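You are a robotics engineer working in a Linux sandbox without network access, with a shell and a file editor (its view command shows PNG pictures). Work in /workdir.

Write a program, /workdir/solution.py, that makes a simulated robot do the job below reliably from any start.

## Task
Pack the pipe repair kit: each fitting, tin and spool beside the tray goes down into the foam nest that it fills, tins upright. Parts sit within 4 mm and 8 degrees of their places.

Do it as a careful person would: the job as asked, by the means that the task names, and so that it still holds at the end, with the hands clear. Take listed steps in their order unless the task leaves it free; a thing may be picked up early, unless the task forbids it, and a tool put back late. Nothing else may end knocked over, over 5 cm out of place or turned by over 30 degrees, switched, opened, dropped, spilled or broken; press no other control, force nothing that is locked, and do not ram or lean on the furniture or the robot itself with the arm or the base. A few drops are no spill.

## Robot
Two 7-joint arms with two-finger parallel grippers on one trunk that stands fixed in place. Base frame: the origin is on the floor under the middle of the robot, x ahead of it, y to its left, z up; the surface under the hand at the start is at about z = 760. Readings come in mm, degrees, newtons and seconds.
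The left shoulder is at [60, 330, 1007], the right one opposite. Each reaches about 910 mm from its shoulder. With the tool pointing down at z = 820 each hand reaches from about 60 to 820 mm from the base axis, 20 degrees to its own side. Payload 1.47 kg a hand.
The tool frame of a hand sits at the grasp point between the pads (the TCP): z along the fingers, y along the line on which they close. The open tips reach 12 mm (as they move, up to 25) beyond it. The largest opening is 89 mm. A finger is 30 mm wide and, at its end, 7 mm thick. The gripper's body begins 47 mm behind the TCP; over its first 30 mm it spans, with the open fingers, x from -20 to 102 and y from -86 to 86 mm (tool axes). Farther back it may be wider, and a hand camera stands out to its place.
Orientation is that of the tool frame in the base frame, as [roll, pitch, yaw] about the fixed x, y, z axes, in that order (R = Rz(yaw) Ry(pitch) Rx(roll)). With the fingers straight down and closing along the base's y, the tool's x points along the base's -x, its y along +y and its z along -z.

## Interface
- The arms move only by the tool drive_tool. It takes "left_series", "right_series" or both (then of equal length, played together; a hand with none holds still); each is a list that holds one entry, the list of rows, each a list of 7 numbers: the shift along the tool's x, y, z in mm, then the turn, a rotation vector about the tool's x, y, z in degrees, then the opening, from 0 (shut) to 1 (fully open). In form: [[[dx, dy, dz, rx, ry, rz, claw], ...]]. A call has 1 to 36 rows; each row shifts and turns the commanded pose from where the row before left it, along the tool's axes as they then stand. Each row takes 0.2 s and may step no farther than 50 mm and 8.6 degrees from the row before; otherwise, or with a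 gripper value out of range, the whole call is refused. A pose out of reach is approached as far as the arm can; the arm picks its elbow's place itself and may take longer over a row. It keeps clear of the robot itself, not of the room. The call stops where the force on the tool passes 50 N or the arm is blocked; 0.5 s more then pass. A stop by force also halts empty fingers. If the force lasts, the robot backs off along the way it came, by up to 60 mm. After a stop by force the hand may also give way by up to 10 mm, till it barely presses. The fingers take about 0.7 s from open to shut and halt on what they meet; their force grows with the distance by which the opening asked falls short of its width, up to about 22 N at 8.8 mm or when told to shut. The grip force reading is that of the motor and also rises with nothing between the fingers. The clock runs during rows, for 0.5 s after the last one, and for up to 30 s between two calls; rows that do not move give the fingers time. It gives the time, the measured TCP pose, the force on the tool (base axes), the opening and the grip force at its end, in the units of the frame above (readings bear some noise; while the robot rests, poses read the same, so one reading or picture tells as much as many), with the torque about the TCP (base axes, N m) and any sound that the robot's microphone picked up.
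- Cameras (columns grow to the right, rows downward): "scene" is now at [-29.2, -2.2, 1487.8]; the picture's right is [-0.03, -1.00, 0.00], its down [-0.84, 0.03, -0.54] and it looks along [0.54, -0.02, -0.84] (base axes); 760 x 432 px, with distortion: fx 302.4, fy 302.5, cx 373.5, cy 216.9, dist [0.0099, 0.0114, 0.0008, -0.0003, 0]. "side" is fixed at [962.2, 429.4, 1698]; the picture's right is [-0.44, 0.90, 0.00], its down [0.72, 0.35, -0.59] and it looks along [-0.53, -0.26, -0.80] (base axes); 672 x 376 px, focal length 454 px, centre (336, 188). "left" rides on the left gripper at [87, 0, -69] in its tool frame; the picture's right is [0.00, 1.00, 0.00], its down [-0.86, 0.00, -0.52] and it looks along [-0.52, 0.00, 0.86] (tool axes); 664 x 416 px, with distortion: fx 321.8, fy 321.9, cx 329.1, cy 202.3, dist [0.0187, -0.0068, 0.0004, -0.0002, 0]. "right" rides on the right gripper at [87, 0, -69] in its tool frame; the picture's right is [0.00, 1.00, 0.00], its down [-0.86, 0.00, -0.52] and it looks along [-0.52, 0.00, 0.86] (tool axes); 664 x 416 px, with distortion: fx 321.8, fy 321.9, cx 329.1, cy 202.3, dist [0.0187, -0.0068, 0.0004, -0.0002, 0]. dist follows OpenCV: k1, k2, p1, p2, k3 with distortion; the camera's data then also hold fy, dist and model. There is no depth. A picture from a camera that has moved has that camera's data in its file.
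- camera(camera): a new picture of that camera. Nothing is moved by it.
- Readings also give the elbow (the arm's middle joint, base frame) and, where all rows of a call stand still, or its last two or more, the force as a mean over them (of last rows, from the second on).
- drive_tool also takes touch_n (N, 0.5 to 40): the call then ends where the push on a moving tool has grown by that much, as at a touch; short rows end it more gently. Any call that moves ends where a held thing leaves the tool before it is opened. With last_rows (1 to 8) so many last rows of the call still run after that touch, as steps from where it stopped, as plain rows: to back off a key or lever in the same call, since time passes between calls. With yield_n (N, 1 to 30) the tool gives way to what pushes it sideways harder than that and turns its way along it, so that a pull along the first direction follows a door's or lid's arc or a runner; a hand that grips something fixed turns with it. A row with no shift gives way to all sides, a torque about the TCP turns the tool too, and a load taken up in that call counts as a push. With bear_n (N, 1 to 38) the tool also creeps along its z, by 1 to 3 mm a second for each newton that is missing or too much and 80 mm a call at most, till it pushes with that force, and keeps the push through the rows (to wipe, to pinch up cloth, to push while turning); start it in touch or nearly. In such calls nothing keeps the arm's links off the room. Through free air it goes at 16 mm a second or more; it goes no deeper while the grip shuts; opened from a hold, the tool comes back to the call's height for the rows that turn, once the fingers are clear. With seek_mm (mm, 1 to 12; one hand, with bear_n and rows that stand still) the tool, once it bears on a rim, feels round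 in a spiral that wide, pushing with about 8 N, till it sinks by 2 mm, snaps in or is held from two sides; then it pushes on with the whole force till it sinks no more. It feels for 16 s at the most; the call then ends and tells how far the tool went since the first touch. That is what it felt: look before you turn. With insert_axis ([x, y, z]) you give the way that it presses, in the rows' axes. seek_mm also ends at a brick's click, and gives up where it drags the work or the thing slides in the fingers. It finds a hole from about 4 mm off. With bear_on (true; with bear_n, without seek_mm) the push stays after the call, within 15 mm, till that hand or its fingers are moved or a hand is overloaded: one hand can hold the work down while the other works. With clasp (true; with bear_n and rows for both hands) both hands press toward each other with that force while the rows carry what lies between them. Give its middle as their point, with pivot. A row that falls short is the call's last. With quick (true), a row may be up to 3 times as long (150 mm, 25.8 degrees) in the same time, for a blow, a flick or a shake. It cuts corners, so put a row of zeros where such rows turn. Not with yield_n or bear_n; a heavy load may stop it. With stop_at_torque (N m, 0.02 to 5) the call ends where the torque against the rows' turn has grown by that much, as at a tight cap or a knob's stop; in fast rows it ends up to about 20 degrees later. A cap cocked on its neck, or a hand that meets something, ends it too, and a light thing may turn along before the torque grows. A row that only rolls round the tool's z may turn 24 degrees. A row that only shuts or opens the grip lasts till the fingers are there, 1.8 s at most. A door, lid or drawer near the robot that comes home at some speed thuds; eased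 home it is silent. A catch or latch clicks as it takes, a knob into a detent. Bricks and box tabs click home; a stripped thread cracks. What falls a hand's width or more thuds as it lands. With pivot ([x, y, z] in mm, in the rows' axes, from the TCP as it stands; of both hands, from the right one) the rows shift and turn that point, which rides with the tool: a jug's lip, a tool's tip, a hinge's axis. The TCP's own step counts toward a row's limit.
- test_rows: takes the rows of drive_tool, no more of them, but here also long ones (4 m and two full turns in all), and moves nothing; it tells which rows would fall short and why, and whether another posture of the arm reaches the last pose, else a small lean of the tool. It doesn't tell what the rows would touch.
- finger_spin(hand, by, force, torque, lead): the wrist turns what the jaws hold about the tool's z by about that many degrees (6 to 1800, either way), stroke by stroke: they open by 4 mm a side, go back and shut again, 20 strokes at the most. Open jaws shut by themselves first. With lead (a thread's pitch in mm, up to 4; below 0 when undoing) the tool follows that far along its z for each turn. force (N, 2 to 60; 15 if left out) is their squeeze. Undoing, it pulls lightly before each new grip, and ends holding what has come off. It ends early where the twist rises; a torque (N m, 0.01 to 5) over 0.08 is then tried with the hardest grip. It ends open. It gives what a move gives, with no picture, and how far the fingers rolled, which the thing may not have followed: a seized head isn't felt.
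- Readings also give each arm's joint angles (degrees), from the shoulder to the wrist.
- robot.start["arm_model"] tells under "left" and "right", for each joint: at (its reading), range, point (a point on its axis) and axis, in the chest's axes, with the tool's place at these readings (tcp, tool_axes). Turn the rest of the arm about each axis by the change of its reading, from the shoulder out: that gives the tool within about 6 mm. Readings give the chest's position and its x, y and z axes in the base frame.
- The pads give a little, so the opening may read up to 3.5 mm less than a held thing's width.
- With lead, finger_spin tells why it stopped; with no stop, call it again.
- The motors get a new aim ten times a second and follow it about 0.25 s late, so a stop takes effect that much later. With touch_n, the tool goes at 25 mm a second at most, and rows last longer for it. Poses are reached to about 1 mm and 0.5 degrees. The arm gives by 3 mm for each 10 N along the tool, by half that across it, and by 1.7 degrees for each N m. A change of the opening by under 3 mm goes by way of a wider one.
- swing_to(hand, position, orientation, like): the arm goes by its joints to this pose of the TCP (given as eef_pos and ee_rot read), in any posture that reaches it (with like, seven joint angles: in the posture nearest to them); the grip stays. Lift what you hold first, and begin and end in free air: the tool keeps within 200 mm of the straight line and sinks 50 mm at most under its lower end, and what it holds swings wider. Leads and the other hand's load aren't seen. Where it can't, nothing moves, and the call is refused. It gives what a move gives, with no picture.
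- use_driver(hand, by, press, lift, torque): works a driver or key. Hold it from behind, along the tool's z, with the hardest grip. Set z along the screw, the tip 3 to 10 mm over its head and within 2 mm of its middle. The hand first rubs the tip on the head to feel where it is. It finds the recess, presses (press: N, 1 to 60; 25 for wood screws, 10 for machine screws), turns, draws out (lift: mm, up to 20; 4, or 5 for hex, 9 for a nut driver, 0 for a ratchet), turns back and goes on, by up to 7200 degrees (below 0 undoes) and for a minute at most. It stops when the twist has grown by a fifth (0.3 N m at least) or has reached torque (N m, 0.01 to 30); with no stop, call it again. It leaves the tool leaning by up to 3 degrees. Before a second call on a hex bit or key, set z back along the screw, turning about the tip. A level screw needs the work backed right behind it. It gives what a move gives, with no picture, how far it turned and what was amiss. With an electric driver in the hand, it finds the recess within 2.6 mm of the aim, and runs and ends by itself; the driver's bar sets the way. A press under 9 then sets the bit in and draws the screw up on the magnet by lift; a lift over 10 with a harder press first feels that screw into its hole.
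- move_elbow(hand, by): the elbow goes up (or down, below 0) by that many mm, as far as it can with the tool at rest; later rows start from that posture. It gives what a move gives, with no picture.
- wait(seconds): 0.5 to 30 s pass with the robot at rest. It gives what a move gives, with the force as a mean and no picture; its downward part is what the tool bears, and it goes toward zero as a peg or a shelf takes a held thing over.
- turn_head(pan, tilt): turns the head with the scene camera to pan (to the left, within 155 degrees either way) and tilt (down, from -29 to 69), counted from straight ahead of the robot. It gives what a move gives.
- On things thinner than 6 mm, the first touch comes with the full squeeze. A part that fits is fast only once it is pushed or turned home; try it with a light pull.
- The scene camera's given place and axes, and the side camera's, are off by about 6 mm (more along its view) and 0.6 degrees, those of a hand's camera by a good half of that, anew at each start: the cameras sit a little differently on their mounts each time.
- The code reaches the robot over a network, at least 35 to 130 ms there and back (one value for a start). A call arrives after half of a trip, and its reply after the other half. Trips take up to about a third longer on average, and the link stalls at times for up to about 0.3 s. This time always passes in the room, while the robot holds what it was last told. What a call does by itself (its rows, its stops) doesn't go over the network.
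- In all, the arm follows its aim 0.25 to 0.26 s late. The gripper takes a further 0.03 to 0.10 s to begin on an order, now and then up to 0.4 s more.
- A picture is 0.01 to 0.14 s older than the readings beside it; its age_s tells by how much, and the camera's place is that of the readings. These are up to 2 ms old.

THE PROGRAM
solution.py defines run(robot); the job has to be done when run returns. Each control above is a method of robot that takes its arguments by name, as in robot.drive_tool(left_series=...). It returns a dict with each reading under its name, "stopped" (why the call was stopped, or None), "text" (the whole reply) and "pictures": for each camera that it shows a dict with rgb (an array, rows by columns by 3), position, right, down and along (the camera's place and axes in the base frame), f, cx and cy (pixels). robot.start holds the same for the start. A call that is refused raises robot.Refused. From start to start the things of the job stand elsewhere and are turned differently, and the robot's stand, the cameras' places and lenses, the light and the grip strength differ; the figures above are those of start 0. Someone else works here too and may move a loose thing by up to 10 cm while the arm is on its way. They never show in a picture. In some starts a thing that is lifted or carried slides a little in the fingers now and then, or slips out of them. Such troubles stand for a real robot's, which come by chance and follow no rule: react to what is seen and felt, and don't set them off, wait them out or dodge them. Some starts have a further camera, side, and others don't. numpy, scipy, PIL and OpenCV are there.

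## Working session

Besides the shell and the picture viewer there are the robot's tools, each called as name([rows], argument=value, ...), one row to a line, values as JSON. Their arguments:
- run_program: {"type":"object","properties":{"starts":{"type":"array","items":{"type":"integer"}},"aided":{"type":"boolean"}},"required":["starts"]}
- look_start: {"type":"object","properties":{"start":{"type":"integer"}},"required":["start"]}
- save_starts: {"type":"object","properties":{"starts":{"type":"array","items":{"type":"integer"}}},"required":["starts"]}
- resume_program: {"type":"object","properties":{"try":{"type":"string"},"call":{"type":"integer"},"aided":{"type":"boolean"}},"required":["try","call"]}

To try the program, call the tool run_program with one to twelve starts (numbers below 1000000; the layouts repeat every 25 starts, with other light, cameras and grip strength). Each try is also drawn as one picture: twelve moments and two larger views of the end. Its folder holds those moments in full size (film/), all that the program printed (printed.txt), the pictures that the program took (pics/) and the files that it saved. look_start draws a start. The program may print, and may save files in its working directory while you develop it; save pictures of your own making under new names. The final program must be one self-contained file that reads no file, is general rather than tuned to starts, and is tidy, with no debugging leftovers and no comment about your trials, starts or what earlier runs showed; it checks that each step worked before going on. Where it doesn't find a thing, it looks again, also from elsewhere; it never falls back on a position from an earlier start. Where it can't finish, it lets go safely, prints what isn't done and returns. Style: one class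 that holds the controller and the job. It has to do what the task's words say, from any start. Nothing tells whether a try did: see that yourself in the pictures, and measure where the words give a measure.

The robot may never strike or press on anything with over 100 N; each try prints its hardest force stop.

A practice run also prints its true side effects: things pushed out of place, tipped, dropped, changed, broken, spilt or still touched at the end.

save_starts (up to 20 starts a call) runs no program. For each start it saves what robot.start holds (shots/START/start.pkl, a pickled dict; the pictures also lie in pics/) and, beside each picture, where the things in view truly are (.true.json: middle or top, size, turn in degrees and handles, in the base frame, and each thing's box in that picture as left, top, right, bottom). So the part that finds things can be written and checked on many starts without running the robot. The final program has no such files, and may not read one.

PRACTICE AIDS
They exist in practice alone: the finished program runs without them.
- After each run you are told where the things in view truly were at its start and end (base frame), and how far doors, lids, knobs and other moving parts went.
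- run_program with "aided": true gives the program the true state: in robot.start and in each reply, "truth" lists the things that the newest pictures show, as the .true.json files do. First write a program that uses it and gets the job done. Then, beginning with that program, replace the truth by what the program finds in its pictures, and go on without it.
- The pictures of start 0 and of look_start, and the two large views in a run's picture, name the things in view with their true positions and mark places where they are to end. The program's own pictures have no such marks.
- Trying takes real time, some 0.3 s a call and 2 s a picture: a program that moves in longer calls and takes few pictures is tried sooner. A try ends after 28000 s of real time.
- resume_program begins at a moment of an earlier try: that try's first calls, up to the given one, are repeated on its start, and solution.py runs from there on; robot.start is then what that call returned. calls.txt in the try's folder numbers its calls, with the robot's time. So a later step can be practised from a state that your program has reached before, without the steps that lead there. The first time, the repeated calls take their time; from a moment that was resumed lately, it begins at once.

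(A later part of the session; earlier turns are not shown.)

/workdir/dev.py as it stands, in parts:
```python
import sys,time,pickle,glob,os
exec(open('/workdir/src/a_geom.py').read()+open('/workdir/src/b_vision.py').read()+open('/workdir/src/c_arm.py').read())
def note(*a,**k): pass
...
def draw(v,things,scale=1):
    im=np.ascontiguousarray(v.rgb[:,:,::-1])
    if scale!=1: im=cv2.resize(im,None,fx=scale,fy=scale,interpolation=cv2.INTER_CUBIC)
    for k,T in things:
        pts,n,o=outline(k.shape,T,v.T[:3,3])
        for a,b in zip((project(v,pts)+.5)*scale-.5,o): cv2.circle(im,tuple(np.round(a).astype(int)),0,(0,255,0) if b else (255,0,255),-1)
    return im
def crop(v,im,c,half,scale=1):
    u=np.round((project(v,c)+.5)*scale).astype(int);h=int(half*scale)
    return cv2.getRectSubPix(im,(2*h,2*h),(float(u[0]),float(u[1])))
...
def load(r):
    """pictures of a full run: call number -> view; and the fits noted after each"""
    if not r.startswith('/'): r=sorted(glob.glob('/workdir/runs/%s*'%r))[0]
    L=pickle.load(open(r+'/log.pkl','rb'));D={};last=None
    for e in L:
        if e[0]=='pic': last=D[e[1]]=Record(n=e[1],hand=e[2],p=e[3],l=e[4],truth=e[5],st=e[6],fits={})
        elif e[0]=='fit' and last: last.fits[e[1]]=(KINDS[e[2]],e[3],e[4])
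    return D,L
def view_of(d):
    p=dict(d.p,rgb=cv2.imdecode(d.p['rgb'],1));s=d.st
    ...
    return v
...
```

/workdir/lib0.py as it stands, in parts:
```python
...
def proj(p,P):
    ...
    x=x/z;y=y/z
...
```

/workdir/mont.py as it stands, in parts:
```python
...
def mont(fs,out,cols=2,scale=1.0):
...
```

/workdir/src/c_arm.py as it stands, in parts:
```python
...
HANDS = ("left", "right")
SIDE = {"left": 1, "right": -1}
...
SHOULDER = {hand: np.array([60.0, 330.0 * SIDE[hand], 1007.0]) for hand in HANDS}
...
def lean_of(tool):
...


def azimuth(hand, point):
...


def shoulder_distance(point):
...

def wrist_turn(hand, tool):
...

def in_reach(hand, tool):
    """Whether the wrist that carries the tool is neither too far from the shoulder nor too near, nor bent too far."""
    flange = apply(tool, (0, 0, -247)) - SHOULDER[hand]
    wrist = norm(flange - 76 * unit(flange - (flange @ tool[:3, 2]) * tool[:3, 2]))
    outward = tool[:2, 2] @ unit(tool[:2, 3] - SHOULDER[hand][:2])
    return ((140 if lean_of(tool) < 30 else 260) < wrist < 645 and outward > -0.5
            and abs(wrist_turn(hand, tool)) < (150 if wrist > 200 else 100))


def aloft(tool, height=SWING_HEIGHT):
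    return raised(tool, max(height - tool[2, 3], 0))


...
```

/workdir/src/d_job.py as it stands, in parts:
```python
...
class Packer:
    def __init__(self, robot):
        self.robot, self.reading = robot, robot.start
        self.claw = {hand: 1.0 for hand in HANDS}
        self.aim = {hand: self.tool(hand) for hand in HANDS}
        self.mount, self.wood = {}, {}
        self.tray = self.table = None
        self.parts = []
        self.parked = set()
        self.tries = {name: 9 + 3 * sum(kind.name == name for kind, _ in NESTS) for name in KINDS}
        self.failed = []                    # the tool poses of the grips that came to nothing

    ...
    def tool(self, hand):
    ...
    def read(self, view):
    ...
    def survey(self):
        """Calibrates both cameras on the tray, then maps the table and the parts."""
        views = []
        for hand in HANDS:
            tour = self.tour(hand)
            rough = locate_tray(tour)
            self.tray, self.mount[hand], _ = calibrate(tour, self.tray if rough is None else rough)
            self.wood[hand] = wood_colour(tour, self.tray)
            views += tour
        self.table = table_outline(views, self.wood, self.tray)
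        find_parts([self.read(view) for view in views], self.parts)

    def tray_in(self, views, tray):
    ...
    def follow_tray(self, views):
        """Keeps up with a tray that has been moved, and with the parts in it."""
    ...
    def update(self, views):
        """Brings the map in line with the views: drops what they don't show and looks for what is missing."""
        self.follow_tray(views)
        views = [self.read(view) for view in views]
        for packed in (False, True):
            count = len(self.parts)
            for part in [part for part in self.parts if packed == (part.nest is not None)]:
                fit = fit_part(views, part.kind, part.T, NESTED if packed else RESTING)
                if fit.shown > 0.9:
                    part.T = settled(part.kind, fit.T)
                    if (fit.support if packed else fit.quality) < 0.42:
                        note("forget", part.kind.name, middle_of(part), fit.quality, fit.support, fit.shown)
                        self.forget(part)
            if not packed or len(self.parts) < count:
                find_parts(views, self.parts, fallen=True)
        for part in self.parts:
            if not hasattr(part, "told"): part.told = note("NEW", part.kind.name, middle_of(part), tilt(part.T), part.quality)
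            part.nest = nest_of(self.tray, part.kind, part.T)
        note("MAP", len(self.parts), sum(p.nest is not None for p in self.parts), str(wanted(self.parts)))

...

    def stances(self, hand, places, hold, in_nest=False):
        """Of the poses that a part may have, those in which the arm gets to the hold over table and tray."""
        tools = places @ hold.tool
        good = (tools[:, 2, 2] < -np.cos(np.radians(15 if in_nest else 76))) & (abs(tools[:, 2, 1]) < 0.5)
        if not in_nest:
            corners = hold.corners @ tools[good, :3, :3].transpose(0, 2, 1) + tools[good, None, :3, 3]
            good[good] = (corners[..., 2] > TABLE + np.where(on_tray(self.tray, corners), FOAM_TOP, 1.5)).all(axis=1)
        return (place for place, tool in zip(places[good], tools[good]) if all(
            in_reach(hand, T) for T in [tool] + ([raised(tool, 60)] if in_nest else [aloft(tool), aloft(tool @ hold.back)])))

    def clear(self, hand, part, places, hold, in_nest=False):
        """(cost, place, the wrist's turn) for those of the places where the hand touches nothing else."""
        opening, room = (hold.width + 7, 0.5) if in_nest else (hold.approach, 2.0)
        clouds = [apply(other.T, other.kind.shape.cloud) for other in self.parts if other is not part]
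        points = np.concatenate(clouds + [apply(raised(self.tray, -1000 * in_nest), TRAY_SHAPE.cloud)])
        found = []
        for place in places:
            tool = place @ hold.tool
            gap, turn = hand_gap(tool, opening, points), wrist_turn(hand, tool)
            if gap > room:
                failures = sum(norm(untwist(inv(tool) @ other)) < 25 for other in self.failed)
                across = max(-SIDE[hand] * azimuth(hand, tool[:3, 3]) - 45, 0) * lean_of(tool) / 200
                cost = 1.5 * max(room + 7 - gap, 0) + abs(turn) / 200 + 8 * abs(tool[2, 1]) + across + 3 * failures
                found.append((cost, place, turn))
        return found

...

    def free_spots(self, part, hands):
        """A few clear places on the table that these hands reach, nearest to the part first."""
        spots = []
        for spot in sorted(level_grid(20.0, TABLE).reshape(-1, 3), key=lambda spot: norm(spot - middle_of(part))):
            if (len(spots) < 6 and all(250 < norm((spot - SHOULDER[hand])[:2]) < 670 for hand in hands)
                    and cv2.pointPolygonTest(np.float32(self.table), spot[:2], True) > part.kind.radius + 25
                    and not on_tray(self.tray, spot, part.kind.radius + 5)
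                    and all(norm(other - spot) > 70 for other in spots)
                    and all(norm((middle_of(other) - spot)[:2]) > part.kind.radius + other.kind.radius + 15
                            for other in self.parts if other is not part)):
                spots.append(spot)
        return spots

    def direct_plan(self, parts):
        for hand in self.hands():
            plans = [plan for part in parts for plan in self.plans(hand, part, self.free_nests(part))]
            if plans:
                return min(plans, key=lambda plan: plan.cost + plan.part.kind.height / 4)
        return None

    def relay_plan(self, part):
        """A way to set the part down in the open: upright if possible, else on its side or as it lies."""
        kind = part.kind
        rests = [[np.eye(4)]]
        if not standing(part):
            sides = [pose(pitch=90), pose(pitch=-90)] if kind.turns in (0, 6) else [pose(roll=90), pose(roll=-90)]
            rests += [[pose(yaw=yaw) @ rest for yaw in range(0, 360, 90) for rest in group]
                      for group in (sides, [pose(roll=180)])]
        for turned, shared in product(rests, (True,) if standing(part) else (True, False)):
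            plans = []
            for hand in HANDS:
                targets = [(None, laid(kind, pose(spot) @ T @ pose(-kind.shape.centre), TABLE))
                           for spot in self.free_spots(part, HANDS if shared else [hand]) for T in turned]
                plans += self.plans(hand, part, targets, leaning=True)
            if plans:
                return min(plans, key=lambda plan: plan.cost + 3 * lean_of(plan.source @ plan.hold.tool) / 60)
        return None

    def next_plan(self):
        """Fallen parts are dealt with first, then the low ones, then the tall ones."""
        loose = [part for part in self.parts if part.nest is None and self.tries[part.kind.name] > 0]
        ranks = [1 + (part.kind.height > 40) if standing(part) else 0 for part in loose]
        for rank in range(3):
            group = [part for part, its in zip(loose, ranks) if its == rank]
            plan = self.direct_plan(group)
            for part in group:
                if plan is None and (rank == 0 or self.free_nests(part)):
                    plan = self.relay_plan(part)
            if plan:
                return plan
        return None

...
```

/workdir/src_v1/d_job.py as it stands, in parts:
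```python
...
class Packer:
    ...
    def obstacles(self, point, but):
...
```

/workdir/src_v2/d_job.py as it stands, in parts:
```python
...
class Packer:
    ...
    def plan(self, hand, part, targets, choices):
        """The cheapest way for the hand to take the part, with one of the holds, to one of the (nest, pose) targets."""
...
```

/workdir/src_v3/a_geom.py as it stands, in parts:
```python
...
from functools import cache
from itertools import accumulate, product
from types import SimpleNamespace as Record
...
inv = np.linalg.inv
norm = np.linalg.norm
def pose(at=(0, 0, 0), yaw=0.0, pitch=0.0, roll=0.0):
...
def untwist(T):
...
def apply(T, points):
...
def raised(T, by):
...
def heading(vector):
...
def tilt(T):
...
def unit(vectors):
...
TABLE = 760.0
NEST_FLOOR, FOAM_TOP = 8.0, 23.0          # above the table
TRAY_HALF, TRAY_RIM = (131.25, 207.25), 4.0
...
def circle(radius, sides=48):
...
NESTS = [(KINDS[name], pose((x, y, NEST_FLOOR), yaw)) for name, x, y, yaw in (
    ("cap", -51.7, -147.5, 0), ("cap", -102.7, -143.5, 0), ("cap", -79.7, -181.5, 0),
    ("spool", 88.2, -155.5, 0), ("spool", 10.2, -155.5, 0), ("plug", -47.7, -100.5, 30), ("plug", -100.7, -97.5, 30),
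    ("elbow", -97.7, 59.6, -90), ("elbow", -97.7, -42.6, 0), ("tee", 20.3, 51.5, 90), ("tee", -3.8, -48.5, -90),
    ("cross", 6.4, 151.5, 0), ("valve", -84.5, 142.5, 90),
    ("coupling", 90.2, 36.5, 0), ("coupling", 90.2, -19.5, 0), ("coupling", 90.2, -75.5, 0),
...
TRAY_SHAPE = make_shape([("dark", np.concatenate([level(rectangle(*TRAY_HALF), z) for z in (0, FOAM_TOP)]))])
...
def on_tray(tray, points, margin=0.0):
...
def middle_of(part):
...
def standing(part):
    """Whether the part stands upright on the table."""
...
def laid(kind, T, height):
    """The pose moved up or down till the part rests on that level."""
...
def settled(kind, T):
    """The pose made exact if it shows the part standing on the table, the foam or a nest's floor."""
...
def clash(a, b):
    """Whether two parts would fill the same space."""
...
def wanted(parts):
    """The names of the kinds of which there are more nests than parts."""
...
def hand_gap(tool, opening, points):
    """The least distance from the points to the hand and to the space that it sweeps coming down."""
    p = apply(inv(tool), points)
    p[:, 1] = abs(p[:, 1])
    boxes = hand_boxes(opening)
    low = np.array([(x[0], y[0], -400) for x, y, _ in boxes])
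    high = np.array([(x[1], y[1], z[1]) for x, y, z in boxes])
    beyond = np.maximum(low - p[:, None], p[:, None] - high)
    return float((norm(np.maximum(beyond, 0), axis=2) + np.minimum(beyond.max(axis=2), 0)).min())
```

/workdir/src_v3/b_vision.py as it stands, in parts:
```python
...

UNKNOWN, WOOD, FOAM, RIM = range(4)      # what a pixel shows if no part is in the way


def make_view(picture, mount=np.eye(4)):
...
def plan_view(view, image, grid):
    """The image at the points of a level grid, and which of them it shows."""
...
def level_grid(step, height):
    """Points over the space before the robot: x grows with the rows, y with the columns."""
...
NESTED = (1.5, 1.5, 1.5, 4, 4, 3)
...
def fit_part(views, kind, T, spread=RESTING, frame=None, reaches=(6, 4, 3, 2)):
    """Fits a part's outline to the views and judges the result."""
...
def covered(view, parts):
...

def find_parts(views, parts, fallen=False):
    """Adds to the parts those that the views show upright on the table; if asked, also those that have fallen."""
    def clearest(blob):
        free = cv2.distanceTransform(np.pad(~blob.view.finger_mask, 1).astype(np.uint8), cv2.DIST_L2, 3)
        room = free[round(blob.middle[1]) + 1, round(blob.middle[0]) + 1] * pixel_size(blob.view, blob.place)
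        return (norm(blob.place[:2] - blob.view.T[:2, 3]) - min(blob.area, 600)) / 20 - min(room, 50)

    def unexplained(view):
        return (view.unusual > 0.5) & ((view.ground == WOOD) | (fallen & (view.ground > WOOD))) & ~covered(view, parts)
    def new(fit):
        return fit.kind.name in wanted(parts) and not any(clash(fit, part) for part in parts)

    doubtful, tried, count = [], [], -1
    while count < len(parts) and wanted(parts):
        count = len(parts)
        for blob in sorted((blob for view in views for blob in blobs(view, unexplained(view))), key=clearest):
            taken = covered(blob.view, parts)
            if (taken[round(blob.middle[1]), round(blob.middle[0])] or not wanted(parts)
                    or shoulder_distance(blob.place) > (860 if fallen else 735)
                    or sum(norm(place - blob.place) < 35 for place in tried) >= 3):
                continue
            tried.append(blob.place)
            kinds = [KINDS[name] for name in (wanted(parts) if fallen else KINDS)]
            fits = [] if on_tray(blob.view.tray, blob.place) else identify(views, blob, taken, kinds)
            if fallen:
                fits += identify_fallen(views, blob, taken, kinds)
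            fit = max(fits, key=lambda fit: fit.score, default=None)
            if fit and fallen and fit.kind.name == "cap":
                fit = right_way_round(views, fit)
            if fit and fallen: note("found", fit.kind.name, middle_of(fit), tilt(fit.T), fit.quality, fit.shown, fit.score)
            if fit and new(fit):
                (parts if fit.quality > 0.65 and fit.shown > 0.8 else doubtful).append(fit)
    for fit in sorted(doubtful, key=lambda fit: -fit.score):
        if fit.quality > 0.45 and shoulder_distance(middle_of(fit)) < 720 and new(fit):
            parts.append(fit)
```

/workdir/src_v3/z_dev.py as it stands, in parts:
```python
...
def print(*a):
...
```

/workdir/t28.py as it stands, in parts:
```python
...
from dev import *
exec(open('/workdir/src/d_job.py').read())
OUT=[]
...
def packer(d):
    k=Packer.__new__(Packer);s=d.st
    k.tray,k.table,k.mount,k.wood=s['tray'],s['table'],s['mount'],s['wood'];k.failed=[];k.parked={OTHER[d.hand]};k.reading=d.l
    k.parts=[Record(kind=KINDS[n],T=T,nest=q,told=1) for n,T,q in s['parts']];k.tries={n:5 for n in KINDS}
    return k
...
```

```bash
cd /workdir && python - <<'E'
p='src/c_arm.py';s=open(p).read()
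a=s.index('def in_reach');b=s.index('def aloft')
s=s[:a]+'''def in_reach(hand, tool):
    """Whether the wrist is neither too far from its shoulder nor too near, nor bent too far, and clear of the trunk."""
    tcp, flange = apply(tool, [(0, 0, 0), (0, 0, -247)]) - SHOULDER[hand]
    wrist = norm(flange - 76 * unit(flange - (flange @ tool[:3, 2]) * tool[:3, 2]))
    return ((140 if lean_of(tool) < 30 else 260) < wrist < 645 and tool[:2, 2] @ unit(tcp[:2]) > -0.5
            and abs(wrist_turn(hand, tool)) < (150 if wrist > 200 else 100)
            and all(x > 0.35 * (-SIDE[hand] * y - 150) for x, y, _ in (tcp, flange)))


'''+s[b:]
open(p,'w').write(s)

p='src/d_job.py';s=open(p).read()
s=s.replace('''            if gap > room:
                failures = sum(norm(untwist(inv(tool) @ other)) < 25 for other in self.failed)
                across = max(-SIDE[hand] * azimuth(hand, tool[:3, 3]) - 45, 0) * lean_of(tool) / 200
                cost = 1.5 * max(room + 7 - gap, 0) + abs(turn) / 200 + 8 * abs(tool[2, 1]) + across + 3 * failures
''','''            failures = sum(norm(untwist(inv(tool) @ other)) < 25 for other in self.failed) if gap > room else 0
            if gap > room and failures < 4:
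                cost = 1.5 * max(room + 7 - gap, 0) + abs(turn) / 200 + 8 * abs(tool[2, 1]) + 3 * failures
''')
a=s.index('    def free_spots');b=s.index('    def direct_plan')
s=s[:a]+'''    def free_spots(self, part, hands, radius):
        """A few clear places on the table that these hands reach, nearest to the part first."""
        spots, others = [], self.obstacles(part)[:, :2]
        for spot in sorted(level_grid(10.0, TABLE).reshape(-1, 3), key=lambda spot: norm(spot - middle_of(part))):
            if (len(spots) < 6 and all(250 < norm((spot - SHOULDER[hand])[:2]) < 670 for hand in hands)
                    and cv2.pointPolygonTest(np.float32(self.table), spot[:2], True) > radius + 30
                    and not on_tray(self.tray, spot, radius + 15) and all(norm(other - spot) > 70 for other in spots)
                    and (norm(others - spot[:2], axis=1) > radius + 20).all()):
                spots.append(spot)
        return spots

'''+s[b:]
a=s.index('    def relay_plan');b=s.index('    def next_plan')
s=s[:a]+'''    def table_plans(self, part, rests):
        """Ways to set the part down in one of these attitudes, where both hands reach it if possible; cheapest first."""
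        kind = part.kind
        rests = [laid(kind, rest @ pose(-kind.shape.centre), TABLE) for rest in rests]
        radius = max(norm(apply(rest, kind.shape.corners)[:, :2], axis=1).max() for rest in rests)
        for shared in (True,) if standing(part) else (True, False):
            plans = []
            for hand in HANDS:
                spots = self.free_spots(part, HANDS if shared else [hand], radius)
                targets = [(None, pose(spot * (1, 1, 0)) @ rest) for spot in spots for rest in rests]
                plans += self.plans(hand, part, targets, leaning=True)
            if plans:
                return sorted(plans, key=lambda plan: plan.cost + lean_of(plan.source @ plan.hold.tool) / 20)
        return []

    def can_stand_up(self, part, T):
        """Whether the part could be set upright if it lay at T."""
        actual, part.T = part.T, T
        plans = self.table_plans(part, [np.eye(4)])
        part.T = actual
        return bool(plans)

    def relay_plan(self, part):
        """A way to set the part down in the open: upright if possible, else on its side, else upside down."""
        plans = self.table_plans(part, [np.eye(4)])
        if not plans and not standing(part):
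            side = 113 if part.kind.name == "valve" else 90      # the valve rolls on till its handle bears
            plans = self.table_plans(part, [pose(yaw=yaw, roll=side) for yaw in range(0, 360, 45)])
            places = {tuple(np.round([*plan.place[:3, 2], *plan.place[:2, 3] / 40])): plan for plan in plans[::-1]}
            hopeful = sorted(places.values(), key=lambda plan: plan.cost)[:10]
            plans = (list(islice((plan for plan in hopeful if self.can_stand_up(part, plan.place)), 1)) or plans
                     or self.table_plans(part, [pose(roll=180)]))
        return plans[0] if plans else None

'''+s[b:]
s=s.replace('''        clouds = [apply(other.T, other.kind.shape.cloud) for other in self.parts if other is not part]
        points = np.concatenate(clouds + [apply(raised(self.tray, -1000 * in_nest), TRAY_SHAPE.cloud)])
''','''        points = self.obstacles(part)
        points = points[points[:, 2] > TABLE + FOAM_TOP + 0.1] if in_nest else points
''')
s=s.replace('''    def stances(''','''    def obstacles(self, part):
        """Points on the tray, the other parts and the things that don't belong to the kit."""
        clouds = [apply(other.T, other.kind.shape.cloud) for other in self.parts if other is not part]
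        return np.concatenate(clouds + [apply(self.tray, TRAY_SHAPE.cloud), self.clutter])

    def stances(''')
s=s.replace('''        find_parts([self.read(view) for view in views], self.parts)
''','''        find_parts([self.read(view) for view in views], self.parts, self.clutter)
        self.clutter = clutter(views, self.parts)
''')
s=s.replace("find_parts(views, self.parts, fallen=True)","find_parts(views, self.parts, self.clutter, fallen=True)")
s=s.replace('''        self.parts = []
''','''        self.parts = []
        self.clutter = np.zeros((0, 3))     # points on things that don't belong to the kit
''')
open(p,'w').write(s)

p='src/a_geom.py';s=open(p).read()
s=s.replace("import accumulate, product","import accumulate, islice, product")
s=s.replace('''    return float((norm(np.maximum(beyond, 0), axis=2) + np.minimum(beyond.max(axis=2), 0)).min())''','''    return float((norm(np.maximum(beyond, 0), axis=2) + np.minimum(beyond.max(axis=2), 0)).min(initial=np.inf))''')
open(p,'w').write(s)

p='src/b_vision.py';s=open(p).read()
s=s.replace('''def find_parts(views, parts, fallen=False):''','''def clutter(views, parts):
    """Points on whatever else lies on the table; while parts are missing, only beyond the work area."""
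    grid = level_grid(6.0, TABLE + 10)
    votes, count = np.zeros((2, *grid.shape[:2]))
    for view in views:
        strange, seen = plan_view(view, view.unusual * ((view.ground == WOOD) & ~covered(view, parts)), grid)
        votes += seen * strange
        count += seen
    return np.array([point for point in grid[votes > 0.6 * count]
                     if not wanted(parts) or shoulder_distance(point) > WORK_AREA]).reshape(-1, 3)


def find_parts(views, parts, clutter, fallen=False):''')
s=s.replace('''        return fit.kind.name in wanted(parts) and not any(clash(fit, part) for part in parts)
''','''        return (fit.kind.name in wanted(parts) and not any(clash(fit, part) for part in parts)
                and (norm((clutter - middle_of(fit))[:, :2], axis=1) < 12).sum() < 3)
''')
s=s.replace("(860 if fallen else 735)","WORK_AREA + 125 * fallen").replace("shoulder_distance(middle_of(fit)) < 720","shoulder_distance(middle_of(fit)) < WORK_AREA")
s=s.replace('''UNKNOWN, WOOD, FOAM, RIM = range(4)      # what a pixel shows if no part is in the way
''','''UNKNOWN, WOOD, FOAM, RIM = range(4)      # what a pixel shows if no part is in the way
WORK_AREA = 730.0                        # how far from its shoulder a hand grips from above
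''')
open(p,'w').write(s)
E
cat > t33.py <<'E'
# clutter maps
from dev import *
ims=[]
for r in sys.argv[1:]:
    D,L=load(r);ns=sorted(D)[:13];s=D[ns[12]].st
    for n in ns[:12]: D[n].st=s
    V=[view_of(D[n]) for n in ns[:12]];c=clutter(V,V[0].parts)
    im=np.full((300,450,3),255,np.uint8);px=lambda p:(int(225-p[1]/4),int(290-p[0]/4))
    cv2.polylines(im,[np.array([px(p) for p in s['table']])],True,(0,160,0))
    for p in V[0].parts: cv2.circle(im,px(middle_of(p)),4,(255,0,0),-1)
    for p in c: cv2.circle(im,px(p),1,(0,0,255),-1)
    ims.append(im);print(r,len(c),sum(shoulder_distance(p)<730 for p in c),(norm(c[:,:2]-(795,108),axis=1)<12).sum())
mont(ims,'v/a.png',3,1)
E
python t33.py 016_start36 016_start37 016_start28 016_start30 016_start38 014_start27
```

```text
016_start36 44 23 8
016_start37 29 10 0
016_start28 25 6 0
016_start30 30 13 0
016_start38 61 40 0
014_start27 24 7 10
```

View /workdir/v/a.png

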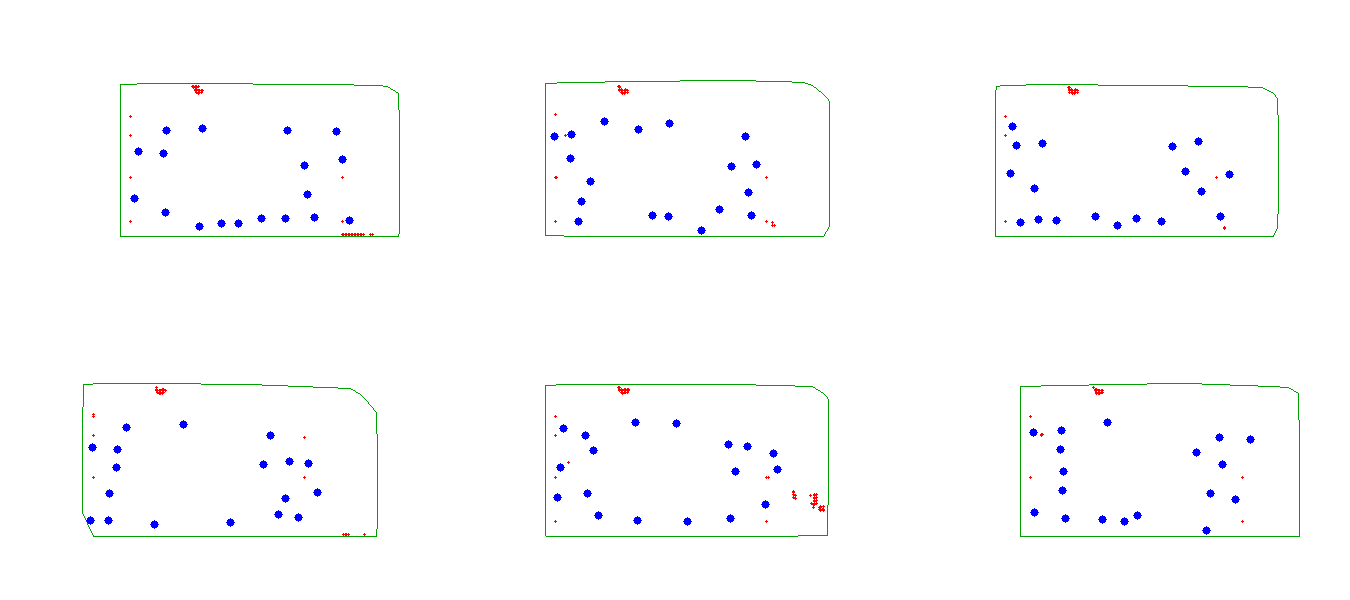

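```bash
cd /workdir && python - <<'E'
p='src/d_job.py';s=open(p).read()
s=s.replace('''"""Points on the tray, the other parts and the things that don't belong to the kit."""''','''"""Points on the tray and on the other parts."""''')
s=s.replace("[apply(self.tray, TRAY_SHAPE.cloud), self.clutter]","[apply(self.tray, TRAY_SHAPE.cloud)]")
open(p,'w').write(s)
p='src/b_vision.py';s=open(p).read()
s=s.replace('''                and (norm((clutter - middle_of(fit))[:, :2], axis=1) < 12).sum() < 3)''','''                and (fit.quality > 0.8 or (norm((clutter - middle_of(fit))[:, :2], axis=1) < 15).sum() < 3))''')
open(p,'w').write(s)
E
sed -i 's/k.failed=\[\];/k.failed=[];k.clutter=np.zeros((0,3));/' t28.py
cat > t34.py <<'E'
# planner on map states: RUN call kind
from t28 import *
a=sys.argv[1:]
while a:
    r,n,name=a[:3];a=a[3:];D,L=load(r);k=packer(D[min(m for m in D if m>int(n))])
    p=[p for p in k.parts if p.kind.name==name and p.nest is None];p=max(p,key=lambda p:tilt(p.T))
    for step in range(4):
        t=time.time();pl=k.direct_plan([p]) or k.relay_plan(p)
        print(r,name,middle_of(p).round(),round(tilt(p.T)),'->',pl and (pl.hand[0],pl.nest,pl.place[:2,3].round(),round(tilt(pl.place)),'leans',round(lean_of(pl.source@pl.hold.tool)),round(lean_of(pl.place@pl.hold.tool)),'w',pl.hold.width,round(pl.cost,1)),'%.1fs'%(time.time()-t),flush=True)
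        if not pl or pl.nest is not None: break
        p.T=pl.place
E
(python t34.py 016_start37 289 valve 016_start37 311 valve 016_start37 490 'cement tin' 015_start34 74 cap > o1.txt 2>&1 & python t34.py 013_start15 150 cap 015_start34 172 plug 015_start36 171 plug > o2.txt 2>&1; wait); cat o1.txt o2.txt
```

```text
016_start37 valve [270. 121. 781.] 116 -> ('l', None, array([ 408., -210.]), 113, 'leans', 6, 3, 'w', 86, np.float64(6.7)) 30.5s
016_start37 valve [ 380. -210.  779.] 113 -> ('r', None, array([ 380., -182.]), 113, 'leans', 3, 3, 'w', 86, np.float64(7.6)) 25.3s
016_start37 valve [ 380. -210.  779.] 113 -> ('r', None, array([ 440., -290.]), 0, 'leans', 73, 40, 'w', 86, np.float64(8.2)) 2.4s
016_start37 valve [ 440. -290.  790.] 0 -> ('r', 12, array([387., 214.]), 0, 'leans', 0, 0, 'w', 42, np.float64(5.6)) 0.0s
Traceback (most recent call last):
  File "/workdir/t34.py", line 6, in <module>
    p=[p for p in k.parts if p.kind.name==name and p.nest is None];p=max(p,key=lambda p:tilt(p.T))
                                                                     ~~~^^^^^^^^^^^^^^^^^^^^^^^^^^
ValueError: max() iterable argument is empty
013_start15 cap [422. -78. 784.] 165 -> ('l', None, array([300., -90.]), 180, 'leans', 5, 20, 'w', 27, np.float64(6.6)) 12.7s
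013_start15 cap [300. -90. 773.] 180 -> ('l', None, array([300., -90.]), 180, 'leans', 0, 0, 'w', 27, np.float64(4.0)) 19.2s
013_start15 cap [300. -90. 773.] 180 -> ('l', None, array([300., -90.]), 180, 'leans', 0, 0, 'w', 27, np.float64(4.0)) 17.9s
013_start15 cap [300. -90. 773.] 180 -> ('l', None, array([300., -90.]), 180, 'leans', 0, 0, 'w', 27, np.float64(4.0)) 16.3s
015_start34 plug [369.  23. 788.] 139 -> ('l', None, array([ 320., -120.]), 180, 'leans', 2, 40, 'w', 26, np.float64(20.9)) 6.3s
015_start34 plug [ 320. -120.  775.] 180 -> ('r', None, array([ 320., -285.]), 90, 'leans', 20, 70, 'w', 26, np.float64(8.4)) 7.9s
015_start34 plug [ 320. -270.  777.] 90 -> ('r', None, array([ 320., -270.]), 0, 'leans', 20, 70, 'w', 26, np.float64(7.9)) 1.4s
015_start34 plug [ 320. -270.  775.] 0 -> ('r', 5, array([424.,  20.]), 0, 'leans', 0, 0, 'w', 26, np.float64(2.8)) 0.1s
015_start36 plug [470. -83. 784.] 91 -> ('l', None, array([290., -95.]), 90, 'leans', 1, 30, 'w', np.float64(30.919999999999998), np.float64(4.5)) 6.5s
015_start36 plug [290. -80. 777.] 90 -> ('r', None, array([280., -10.]), 0, 'leans', 30, 60, 'w', 26, np.float64(8.5)) 1.2s
015_start36 plug [280. -10. 775.] 0 -> ('r', 5, array([ 423., -131.]), 0, 'leans', 0, 0, 'w', 26, np.float64(3.0)) 0.1s
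```

```bash
cd /workdir && python - <<'E'
p='src/d_job.py';s=open(p).read()
s=s.replace('''    def free_spots(self, part, hands, radius):''','''    def free_spots(self, part, hands, radius, nearest):''')
s=s.replace("all(250 < norm((spot","all(nearest < norm((spot")
a=s.index('    def table_plans');b=s.index('    def next_plan')
s=s[:a]+'''    def table_plans(self, part, rests, shared=False, room=0, nearest=250):
        """Ways to set the part down in one of these attitudes (if shared: for both hands), cheapest first."""
        kind, plans = part.kind, []
        rests = [laid(kind, rest @ pose(-kind.shape.centre), TABLE) for rest in rests]
        radius = max(norm(apply(rest, kind.shape.corners)[:, :2], axis=1).max() for rest in rests)
        for hand in HANDS:
            spots = self.free_spots(part, HANDS if shared else [hand], radius + room, nearest)
            targets = [(None, pose(spot * (1, 1, 0)) @ rest) for spot in spots for rest in rests]
            plans += self.plans(hand, part, targets, leaning=True)
        return sorted(plans, key=lambda plan: plan.cost + lean_of(plan.source @ plan.hold.tool) / 20)

    def leads_on(self, plan, rests):
        """Whether the part could be turned from the plan's place into one of these attitudes."""
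        actual, plan.part.T = plan.part.T, plan.place
        plans = self.table_plans(plan.part, rests)
        plan.part.T = actual
        return bool(plans)

    def relay_plan(self, part):
        """A way to stand the part up on the table, or else to lay it in the open where it can be turned further."""
        side = 113 if part.kind.name == "valve" else 90          # the valve rolls on till its handle bears
        stages = [[np.eye(4)], [pose(yaw=yaw, roll=side) for yaw in range(0, 360, 45)], [pose(roll=180)]]
        plans = self.table_plans(part, stages[0], shared=True)
        if not plans and not standing(part):
            plans = self.table_plans(part, stages[0])
            for goals, rests in zip(stages, stages[1:]):
                if not plans:
                    places = {}
                    for plan in self.table_plans(part, rests, room=35, nearest=380):
                        places.setdefault(tuple(np.round([*plan.place[:3, 2], *plan.place[:2, 3] / 40])), plan)
                    plans = list(islice((plan for plan in islice(places.values(), 20) if self.leads_on(plan, goals)), 1))
        return plans[0] if plans else None

'''+s[b:]
open(p,'w').write(s)
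E
(python t34.py 016_start37 289 valve 016_start37 490 'cement tin' 015_start34 74 cap 015_start28 169 plug 013_start22 216 cap > o1.txt 2>&1 & python t34.py 013_start15 150 cap 015_start34 172 plug 015_start36 171 plug 016_start37 321 valve > o2.txt 2>&1; wait); cat o1.txt o2.txt | sed 's/np.float64//g; s/array//'
```

```text
016_start37 valve [270. 121. 781.] 116 -> ('r', None, ([ 470., -340.]), 113, 'leans', 6, 3, 'w', 86, (7.4)) 17.7s
016_start37 valve [ 450. -320.  779.] 113 -> ('l', None, ([710., 200.]), 0, 'leans', 73, 40, 'w', 86, (10.8)) 2.3s
016_start37 valve [710. 200. 790.] 0 -> ('l', 12, ([387., 214.]), 0, 'leans', 0, 0, 'w', 42, (5.9)) 0.0s
016_start37 cement tin [ 614. -282.  797.] 0 -> ('r', None, ([ 480., -190.]), 0, 'leans', 0, 0, 'w', 50.8, (1.8)) 6.2s
016_start37 cement tin [ 480. -190.  797.] 0 -> ('l', 17, ([561., 233.]), 0, 'leans', 0, 0, 'w', 50.8, (4.0)) 0.2s
015_start34 cap [248. 269. 773.] 0 -> ('r', 1, ([369., -23.]), 0, 'leans', 0, 0, 'w', 27, (3.6)) 0.3s
015_start28 plug [377.  44. 784.] 90 -> ('r', None, ([680., -95.]), 90, 'leans', 1, 30, 'w', (30.919999999999998), (5.2)) 11.9s
015_start28 plug [680. -80. 777.] 90 -> ('l', None, ([ 420., -180.]), 0, 'leans', 60, 30, 'w', 26, (7.2)) 1.4s
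015_start28 plug [ 420. -180.  775.] 0 -> ('l', 5, ([423., -30.]), 0, 'leans', 0, 0, 'w', 26, (2.8)) 0.1s
013_start22 cap [385. -20. 782.] 87 -> ('r', None, ([689., -89.]), 90, 'leans', 3, 30, 'w', (26.12), (7.1)) 13.1s
013_start22 cap [680. -80. 773.] 90 -> ('r', None, ([ 720., -220.]), 0, 'leans', 20, 70, 'w', 27, (8.0)) 3.4s
013_start22 cap [ 720. -220.  773.] 0 -> ('r', 0, ([ 420., -128.]), 0, 'leans', 0, 0, 'w', 27, (3.3)) 0.3s
013_start15 cap [422. -78. 784.] 165 -> ('r', None, ([ 440., -310.]), 180, 'leans', 5, 10, 'w', 27, (7.6)) 14.9s
013_start15 cap [ 440. -310.  773.] 180 -> ('r', None, ([ 449., -391.]), 90, 'leans', 60, 30, 'w', 27, (8.5)) 10.3s
013_start15 cap [ 440. -400.  773.] 90 -> ('r', None, ([ 430., -470.]), 0, 'leans', 20, 70, 'w', 27, (6.1)) 3.7s
013_start15 cap [ 430. -470.  773.] 0 -> ('r', 2, ([ 391., -111.]), 0, 'leans', 0, 0, 'w', 27, (3.8)) 0.3s
015_start34 plug [369.  23. 788.] 139 -> ('r', None, ([ 450., -330.]), 180, 'leans', 2, 40, 'w', 26, (18.6)) 10.1s
015_start34 plug [ 450. -330.  775.] 180 -> ('r', None, ([ 509., -361.]), 90, 'leans', 30, 60, 'w', 26, (6.2)) 7.6s
015_start34 plug [ 520. -350.  777.] 90 -> ('r', None, ([ 330., -280.]), 0, 'leans', 20, 70, 'w', 26, (5.1)) 1.1s
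015_start34 plug [ 330. -280.  775.] 0 -> ('r', 5, ([424.,  20.]), 0, 'leans', 0, 0, 'w', 26, (2.9)) 0.1s
015_start36 plug [470. -83. 784.] 91 -> ('l', None, ([461., 249.]), 90, 'leans', 1, 30, 'w', (30.919999999999998), (5.4)) 6.0s
015_start36 plug [450. 260. 777.] 90 -> ('l', None, ([440., 330.]), 0, 'leans', 20, 70, 'w', 26, (6.8)) 2.9s
015_start36 plug [440. 330. 775.] 0 -> ('l', 5, ([ 423., -131.]), 0, 'leans', 0, 0, 'w', 26, (4.8)) 0.1s
Traceback (most recent call last):
  File "/workdir/t34.py", line 6, in <module>
    p=[p for p in k.parts if p.kind.name==name and p.nest is None];p=max(p,key=lambda p:tilt(p.T))
                                                                     ~~~^^^^^^^^^^^^^^^^^^^^^^^^^^
ValueError: max() iterable argument is empty
```

```bash
cd /workdir && python - <<'E'
p='src/d_job.py';s=open(p).read()
s=s.replace('''                cost = 1.5 * max(room + 7 - gap, 0) + abs(turn) / 200 + 8 * abs(tool[2, 1]) + 3 * failures
''','''                across = max(-SIDE[hand] * azimuth(hand, tool[:3, 3]) - 45, 0) * lean_of(tool) / 200
                cost = 1.5 * max(room + 7 - gap, 0) + abs(turn) / 200 + 8 * abs(tool[2, 1]) + across + 3 * failures
''')
s=s.replace('''"""A few clear places on the table that these hands reach, nearest to the part first."""''','''"""A few clear places beside or before the tray that these hands reach, nearest to the part first."""''')
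s=s.replace('''            if (len(spots) < 6 and all(nearest''','''            if (len(spots) < 6 and spot[0] < self.tray[0, 3] + TRAY_HALF[0]
                    and all(nearest''')
open(p,'w').write(s)
E
g(){ awk -v a=$2 -v b=$3 '$1>=a&&$1<=b' runs/$1/notes.txt | grep -vE "tight|loose|found| end " | cut -c1-105; }
n=$(grep "does not go down" runs/016_start30/notes.txt | awk '{print $1}'); g 016_start30 $((n-42)) $((n+28)) | head -48
```

```text
307 tray [-0.8 0.1 -0.1] 0.85
307 NEW coupling [584.1 -41.6 823.9] 28.83 0.52
307 MAP 18 14 []
307 PLAN right coupling 15 [584.1 -41.6 823.9] 28.83 28.83 0.00 596.50
309 look q0.36 s1.00 [-0.1 -2.5 0.0 0.0 0.0 -3.8] 0.43
313 grip q0.17 s0.86 [-0.5 0.0 0.0 0.0 -0.0 0.1] 0.22 33.00
317 tray [0.0 0.3 -0.0] 0.97
318 down [0.1 0.0 11.7] 0
319 loop 1.00 [0.6 -0.2 11.6]
320 loop 2.00 [0.9 -1.7 11.0]
321 loop 3.00 [0.5 -1.4 11.2]
322 push [0.4 -0.9 11.6]
324 tray [0.2 0.5 -0.0] 0.97
325 down [-0.8 0.8 11.9] 0
326 loop 1.00 [0.0 1.0 12.0]
327 loop 2.00 [-0.2 0.3 11.7]
328 loop 3.00 [-0.3 -0.5 11.7]
329 push [-0.6 0.9 11.9]
331 tray [0.0 0.1 0.0] 0.93
332 down [-0.3 0.8 11.9] 0
333 loop 1.00 [0.2 1.2 11.9]
334 loop 2.00 [-0.7 -0.3 11.7]
335 loop 3.00 [-0.2 -0.6 11.2]
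336 push [-0.5 -0.3 11.3]
338 tray [0.0 0.3 0.0] 0.95
339 down [-0.6 0.6 11.7] 0
340 loop 1.00 [0.4 0.9 11.8]
341 loop 2.00 [0.3 -1.1 11.3]
342 loop 3.00 [0.0 -0.3 11.4]
343 push [-0.1 -0.4 11.4]
344 SAY the coupling does not go down
359 tray [0.1 0.2 0.0] 0.87
359 MAP 17 14 ['coupling']
```

```bash
cd /workdir && g(){ awk -v a=$2 -v b=$3 '$1>=a&&$1<=b' runs/$1/notes.txt | grep -vE "tight|loose|found| end | loop " | cut -c1-105; }
n=$(grep "does not go down" runs/016_start38/notes.txt | awk '{print $1}'); g 016_start38 $((n-42)) $((n+22)) | head -36; echo; grep -E "valve" runs/016_start36/notes.txt | cut -c1-110 | tail -8; grep -E " tray " runs/016_start38/notes.txt | awk '{gsub(/[\[\]]/,""); if ($4>1.5||$4<-1.5||$3>1.5||$3<-1.5) print}'
```

```text
214 grip q0.70 s0.77 [0.4 -0.2 0.0 -0.0 0.0 0.4] 0.59 25.50
217 tray [0.4 0.1 -0.1] 0.69
218 down [0.7 -0.3 15.2] 0
220 push [0.2 -0.3 0.0]
223 tray [-0.1 0.0 0.0] 0.74
223 seated q0.78 s0.80 [-0.0 -0.7 0.1 1.4 -0.4 0.3] 0.96
223 PLAN left plug 6 [620.4 363.3 775.5] 0.00 0.00 0.00 410.40
225 look q0.66 s1.00 [-0.8 -3.8 -0.0 0.0 -0.0 10.7] 0.74
229 grip q0.78 s0.78 [0.3 0.7 0.0 -0.0 0.0 0.0] 0.51 25.20
232 tray [0.2 0.1 -0.0] 0.72
233 down [-0.5 -0.6 15.1] 0
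238 tray [0.3 0.4 -0.0] 0.70
239 down [0.6 1.1 14.9] 0
244 tray [0.2 0.1 -0.0] 0.73
245 down [1.2 1.0 15.2] 0
250 tray [0.4 0.0 -0.0] 0.70
251 down [0.4 0.2 14.7] 0
255 SAY the plug does not go down
269 tray [0.5 -0.7 0.1] 0.73
269 NEW plug [619.5 357.1 775.5] 0.00 0.68
269 MAP 18 8 []
269 PLAN left plug 6 [619.5 357.1 775.5] 0.00 0.00 0.00 509.10
271 look q0.64 s1.00 [0.1 0.4 -0.0 0.0 0.0 -3.8] 0.75
275 grip q0.91 s0.73 [-0.7 0.2 0.0 0.0 -0.0 0.5] 0.59 25.00

728 NEW valve [318.0 -249.4 784.5] 68.98 0.78
728 PLAN left valve None [318.0 -249.4 784.5] 68.98 8.98 60.00 1587.40
751 found valve [381.1 240.3 790.0] 0.00 0.81 3.00 12073.97
751 NEW valve [381.1 240.3 790.0] 0.00 0.81
843 PLAN left valve 12 [381.1 240.2 790.1] 0.00 0.00 0.00 1861.10
877 PLAN left valve None [385.9 112.8 799.0] 6.88 6.88 0.00 1923.10
891 PLAN left valve 12 [460.9 302.4 790.1] 0.00 0.00 0.00 1962.60
948 SAY not packed: cap, valve
357 tray -0.7 2.3 -0.4 0.63
361 tray -1.0 2.4 -0.4 0.87
```

```bash
cd /workdir && cat > t35.py <<'E'
from dev import *
E=[];
for r in sorted(glob.glob('/workdir/runs/01[23456]_start*')):
    D,L=load(r);ns=sorted(D);tl=[]
    for n in ns:
        d=D[n]
        for t in d.truth or []:
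            if 'valve' in t['name']:
                x=(round(t['tilt']),round(t['centre'][2]))
                if not tl or tl[-1][1]!=x: tl.append((n,x))
        if 'grip' in d.fits and d.fits['grip'][0].name=='plug' and tilt(d.fits['grip'][1])<2:
            k,T,T0=d.fits['grip'];tr=[t for t in d.truth if 'plug' in t['name'] and norm(t['centre']-apply(T,k.shape.centre))<10]
            if tr: E.append((r[-11:],n,round((heading(T[:,0])-tr[0]['yaw']+30)%60-30,1),round((heading(T0[:,0])-tr[0]['yaw']+30)%60-30,1)))
    if max(x[1][0] for x in tl)>1: print(r[-11:],tl[-7:])
e=np.array([x[2:] for x in E]);print(len(e),np.percentile(abs(e),[50,80,90,95,100],axis=0).T);print([x for x in E if abs(x[2])>3])
E
python t35.py; g(){ awk -v a=$2 -v b=$3 '$1>=a&&$1<=b' runs/$1/notes.txt | grep -vE "tight|loose|found| end " | cut -c1-105; }; g 016_start38 330 357 | head -20
```

```text
013_start21 [(267, (67, 798)), (279, (69, 797)), (291, (68, 798)), (304, (3, 798)), (310, (0, 790)), (352, (76, 808)), (393, (92, 806))]
015_start30 [(4, (0, 790)), (346, (14, 804)), (359, (0, 822)), (363, (0, 798))]
016_start36 [(747, (0, 790)), (852, (0, 823)), (856, (0, 798)), (887, (7, 798)), (891, (0, 790)), (900, (0, 822)), (904, (0, 798))]
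016_start37 [(4, (0, 790)), (278, (109, 778)), (301, (82, 789)), (307, (109, 778))]
016_start38 [(4, (0, 790)), (410, (5, 822)), (414, (0, 798))]
016_start39 [(4, (0, 790)), (328, (56, 786)), (343, (3, 801)), (349, (0, 790)), (362, (0, 822)), (366, (0, 798))]
80 [[ 0.55  1.5   2.1   2.41 30.  ]
 [ 0.7   1.72  2.41  2.91 29.9 ]]
[('013_start17', 277, -30.0, -29.9), ('015_start34', 278, 5.2, 5.5), ('016_start38', 229, 11.6, 11.6)]
332 tray [0.3 0.1 -0.2] 0.89
332 NEW cap [300.5 -138.2 773.1] 0.00 0.91
332 MAP 18 11 []
332 PLAN right cap 0 [300.5 -138.2 773.1] 0.00 0.00 0.00 626.00
334 look q0.90 s1.00 [0.4 -0.4 0.0 -0.0 -0.0 3.3] 0.89
338 grip q0.70 s0.94 [0.2 -0.0 0.0 -0.0 0.0 0.0] 0.61 27.20
339 DROP cap 4 10 [384.6 -94.1 853.2] [-86.5 -164.7 93.2]
339 SAY let go on purpose; the commanded pose is now the measured one
348 tray [0.1 -0.1 0.0] 0.84
348 NEW cap [322.1 -126.3 773.1] 0.00 0.84
348 MAP 18 11 []
348 PLAN right cap 0 [322.1 -126.3 773.1] 0.00 0.00 0.00 653.00
350 look q0.82 s0.93 [-0.4 -0.4 0.0 -0.0 -0.0 9.4] 0.89
354 grip q0.60 s0.76 [0.4 0.1 -0.0 0.0 0.0 0.0] 0.62 26.70
357 tray [-0.7 2.3 -0.4] 0.63
```

```bash
cd /workdir && g(){ awk -v a=$2 -v b=$3 '$1>=a&&$1<=b' runs/$1/notes.txt | grep -vE "tight|loose| end " | cut -c1-105; }; g 016_start36 850 880 | tail -12;  g 016_start36 900 948 | head -22; cat > t36.py <<'E'
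from dev import *
R=[]
for r in sorted(glob.glob('/workdir/runs/01[456]_start*')):
    D,L=load(r)
    for n,d in D.items():
        if 'look' in d.fits and d.fits['look'][0].name=='plug' and tilt(d.fits['look'][2])<2:
            k,T,T0=d.fits['look'];tr=[t for t in d.truth if 'plug' in t['name'] and norm(t['centre']-apply(T,k.shape.centre))<6]
            if not tr: continue
            v=view_of(d);er=lambda T:abs((heading(T[:,0])-tr[0]['yaw']+30)%60-30)
            a=fit_part([v],k,T0,reaches=(8,5,3,2));b=fit_part([v],k,fit_part([v],k,T0,(20,20,.05,.05,.05,.2),reaches=(8,5,3)).T,reaches=(3,2,2))
            R.append((er(T0),er(a.T),er(b.T),er(max(a,b,key=lambda f:f.score).T)))
R=np.array(R);print(len(R));print(np.percentile(R,[50,90,97,100],axis=0).T)
E
python t36.py
```

```text
870 tray [0.1 -1.4 -0.0] 0.99
870 seated q0.67 s0.85 [0.1 1.5 0.8 0.0 -0.2 0.3] 0.77
877 tray [0.1 -0.2 0.0] 0.92
877 found cap [737.2 8.6 773.0] 0.00 0.20 1.31 74.74
877 found cap [737.6 167.8 773.0] 0.00 0.29 2.00 655.58
877 found cap [762.2 166.5 773.1] 0.00 0.30 1.24 608.39
877 found cap [345.5 303.6 786.5] 36.83 0.53 0.38 589.06
877 found cap [287.6 271.1 773.1] 0.00 0.50 0.18 349.80
877 NEW cap [345.5 303.6 786.5] 36.83 0.53
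877 MAP 18 16 []
877 PLAN left valve None [385.9 112.8 799.0] 6.88 6.88 0.00 1923.10
880 look q0.56 s0.92 [2.5 -0.2 -0.0 -0.0 -0.0 0.9] 0.82
900 tray [-0.1 0.5 -0.0] 0.65
901 down [0.2 -0.5 1.3] 1.13
904 tray [0.2 1.7 0.2] 0.90
904 seated q0.61 s0.93 [0.6 -1.4 -0.2 -0.1 -0.1 -0.1] 0.80
911 tray [-0.6 -1.0 -0.1] 0.94
911 forget cap [344.5 303.4 786.5] -0.04 0.04 2.00
911 found cap [758.7 17.0 773.0] 0.00 0.34 1.00 381.17
911 found cap [433.8 190.1 772.6] 96.50 -0.08 0.85 -711.86
911 found cap [795.0 92.3 773.0] 0.00 0.45 1.00 605.45
911 MAP 17 17 ['cap']
925 tray [-0.0 -0.1 -0.0] 0.94
925 found cap [748.1 7.7 773.0] 0.00 0.28 3.00 684.95
925 found cap [749.4 168.6 773.0] 0.00 0.22 3.15 439.55
925 found cap [748.2 178.5 773.1] 0.00 0.23 3.00 555.93
925 found cap [674.4 -173.3 773.1] 0.00 -0.12 3.00 -2333.67
925 found cap [802.1 101.4 776.4] 85.73 0.34 2.83 1037.07
925 found cap [770.6 24.1 772.7] 85.79 0.33 2.94 1126.09
925 found cap [752.8 11.0 773.0] 0.00 0.26 3.00 606.91
925 found cap [738.2 178.9 773.0] 0.00 0.20 3.00 68.74
925 MAP 17 17 ['cap']
940 tray [0.4 -0.4 -0.1] 0.91
940 found cap [759.4 5.6 776.8] 34.61 0.33 3.00 917.16
51
[[ 0.86  2.11  3.08  6.15]
 [ 0.76  2.58  4.41 11.55]
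 [ 0.81  2.43  3.05  6.66]
 [ 0.76  2.55  4.41 11.55]]
```

```bash
cd /workdir && cat > t37.py <<'E'
from t28 import *
from collections import defaultdict
S=defaultdict(list);ims=[]
for r in sorted(sum([glob.glob('/workdir/runs/%s*'%a) for a in sys.argv[1:]],[])):
    D,L=load(r);ns=sorted(D)[-3:];k=packer(D[ns[0]]);vs=[view_of(D[n]) for n in ns];k.follow_tray(vs);vs=[k.read(v) for v in vs]
    for p in k.parts:
        if p.nest is None: continue
        f=fit_part(vs,p.kind,p.T,NESTED)
        if f.shown>.9:
            e=norm((k.tray@NESTS[p.nest][1]-settled(p.kind,f.T))[:3,3]);S[p.kind.name].append((tilt(f.T),e,f.support,f.shown,abs(f.T[2,3]-768)))
            if tilt(f.T)>4.5 or e>2.8 or f.support<.55:
                print(r[-11:],p.kind.name,np.round(S[p.kind.name][-1],2),round(tilt(p.T),1))
                ims+=[crop(v,draw(v,[(p.kind,f.T)],3),middle_of(p),45,3) for v in vs]
for n,v in S.items(): v=np.array(v);print(n,len(v),'tilt',np.percentile(v[:,0],[50,100]).round(1),'off',np.percentile(v[:,1],[50,100]).round(1),'sup',np.percentile(v[:,2],[0,50]).round(2),'shown',v[:,3].min().round(1),'dz',v[:,4].max().round(1))
if ims: mont(ims[:15],'v/a.png',6,1)
E
python t37.py 014 015 016; tail -5 runs/016_start36/notes.txt | cut -c1-100
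```

```text
016_start36 valve [6.26 4.55 0.81 1.48 1.08] 0.0
tee 35 tilt [0.6 1.4] off [1.4 2. ] sup [0.8  0.93] shown 2.3 dz 0.9
coupling 54 tilt [0.5 1.4] off [0.9 1.8] sup [0.9  0.97] shown 1.9 dz 0.9
cap 34 tilt [2.5 3.7] off [0.9 2.2] sup [0.89 0.96] shown 0.9 dz 1.0
spool 36 tilt [1.8 3.1] off [1.2 1.9] sup [0.79 0.88] shown 1.3 dz 1.3
plug 34 tilt [1.7 3.2] off [0.7 1.3] sup [0.93 0.97] shown 1.1 dz 1.0
cross 18 tilt [1.  1.5] off [0.8 1.6] sup [0.81 0.88] shown 1.3 dz 0.7
elbow 35 tilt [0.7 1.5] off [1.  1.6] sup [0.73 0.9 ] shown 2.1 dz 1.4
primer tin 17 tilt [1.1 1.8] off [1.1 1.6] sup [0.74 0.82] shown 1.1 dz 0.7
valve 17 tilt [0.9 6.3] off [1.1 4.6] sup [0.75 0.82] shown 1.5 dz 1.1
cement tin 9 tilt [0.5 1.5] off [0.7 1.7] sup [0.78 0.9 ] shown 0.9 dz 0.9
947 found cap [335.8 314.5 778.5] 156.44 0.43 0.65 426.26
947 found cap [287.1 269.5 773.1] 0.00 0.53 0.18 381.08
947 NEW cap [287.1 269.5 773.1] 0.00 0.53
947 MAP 18 16 []
948 SAY not packed: cap, valve
```

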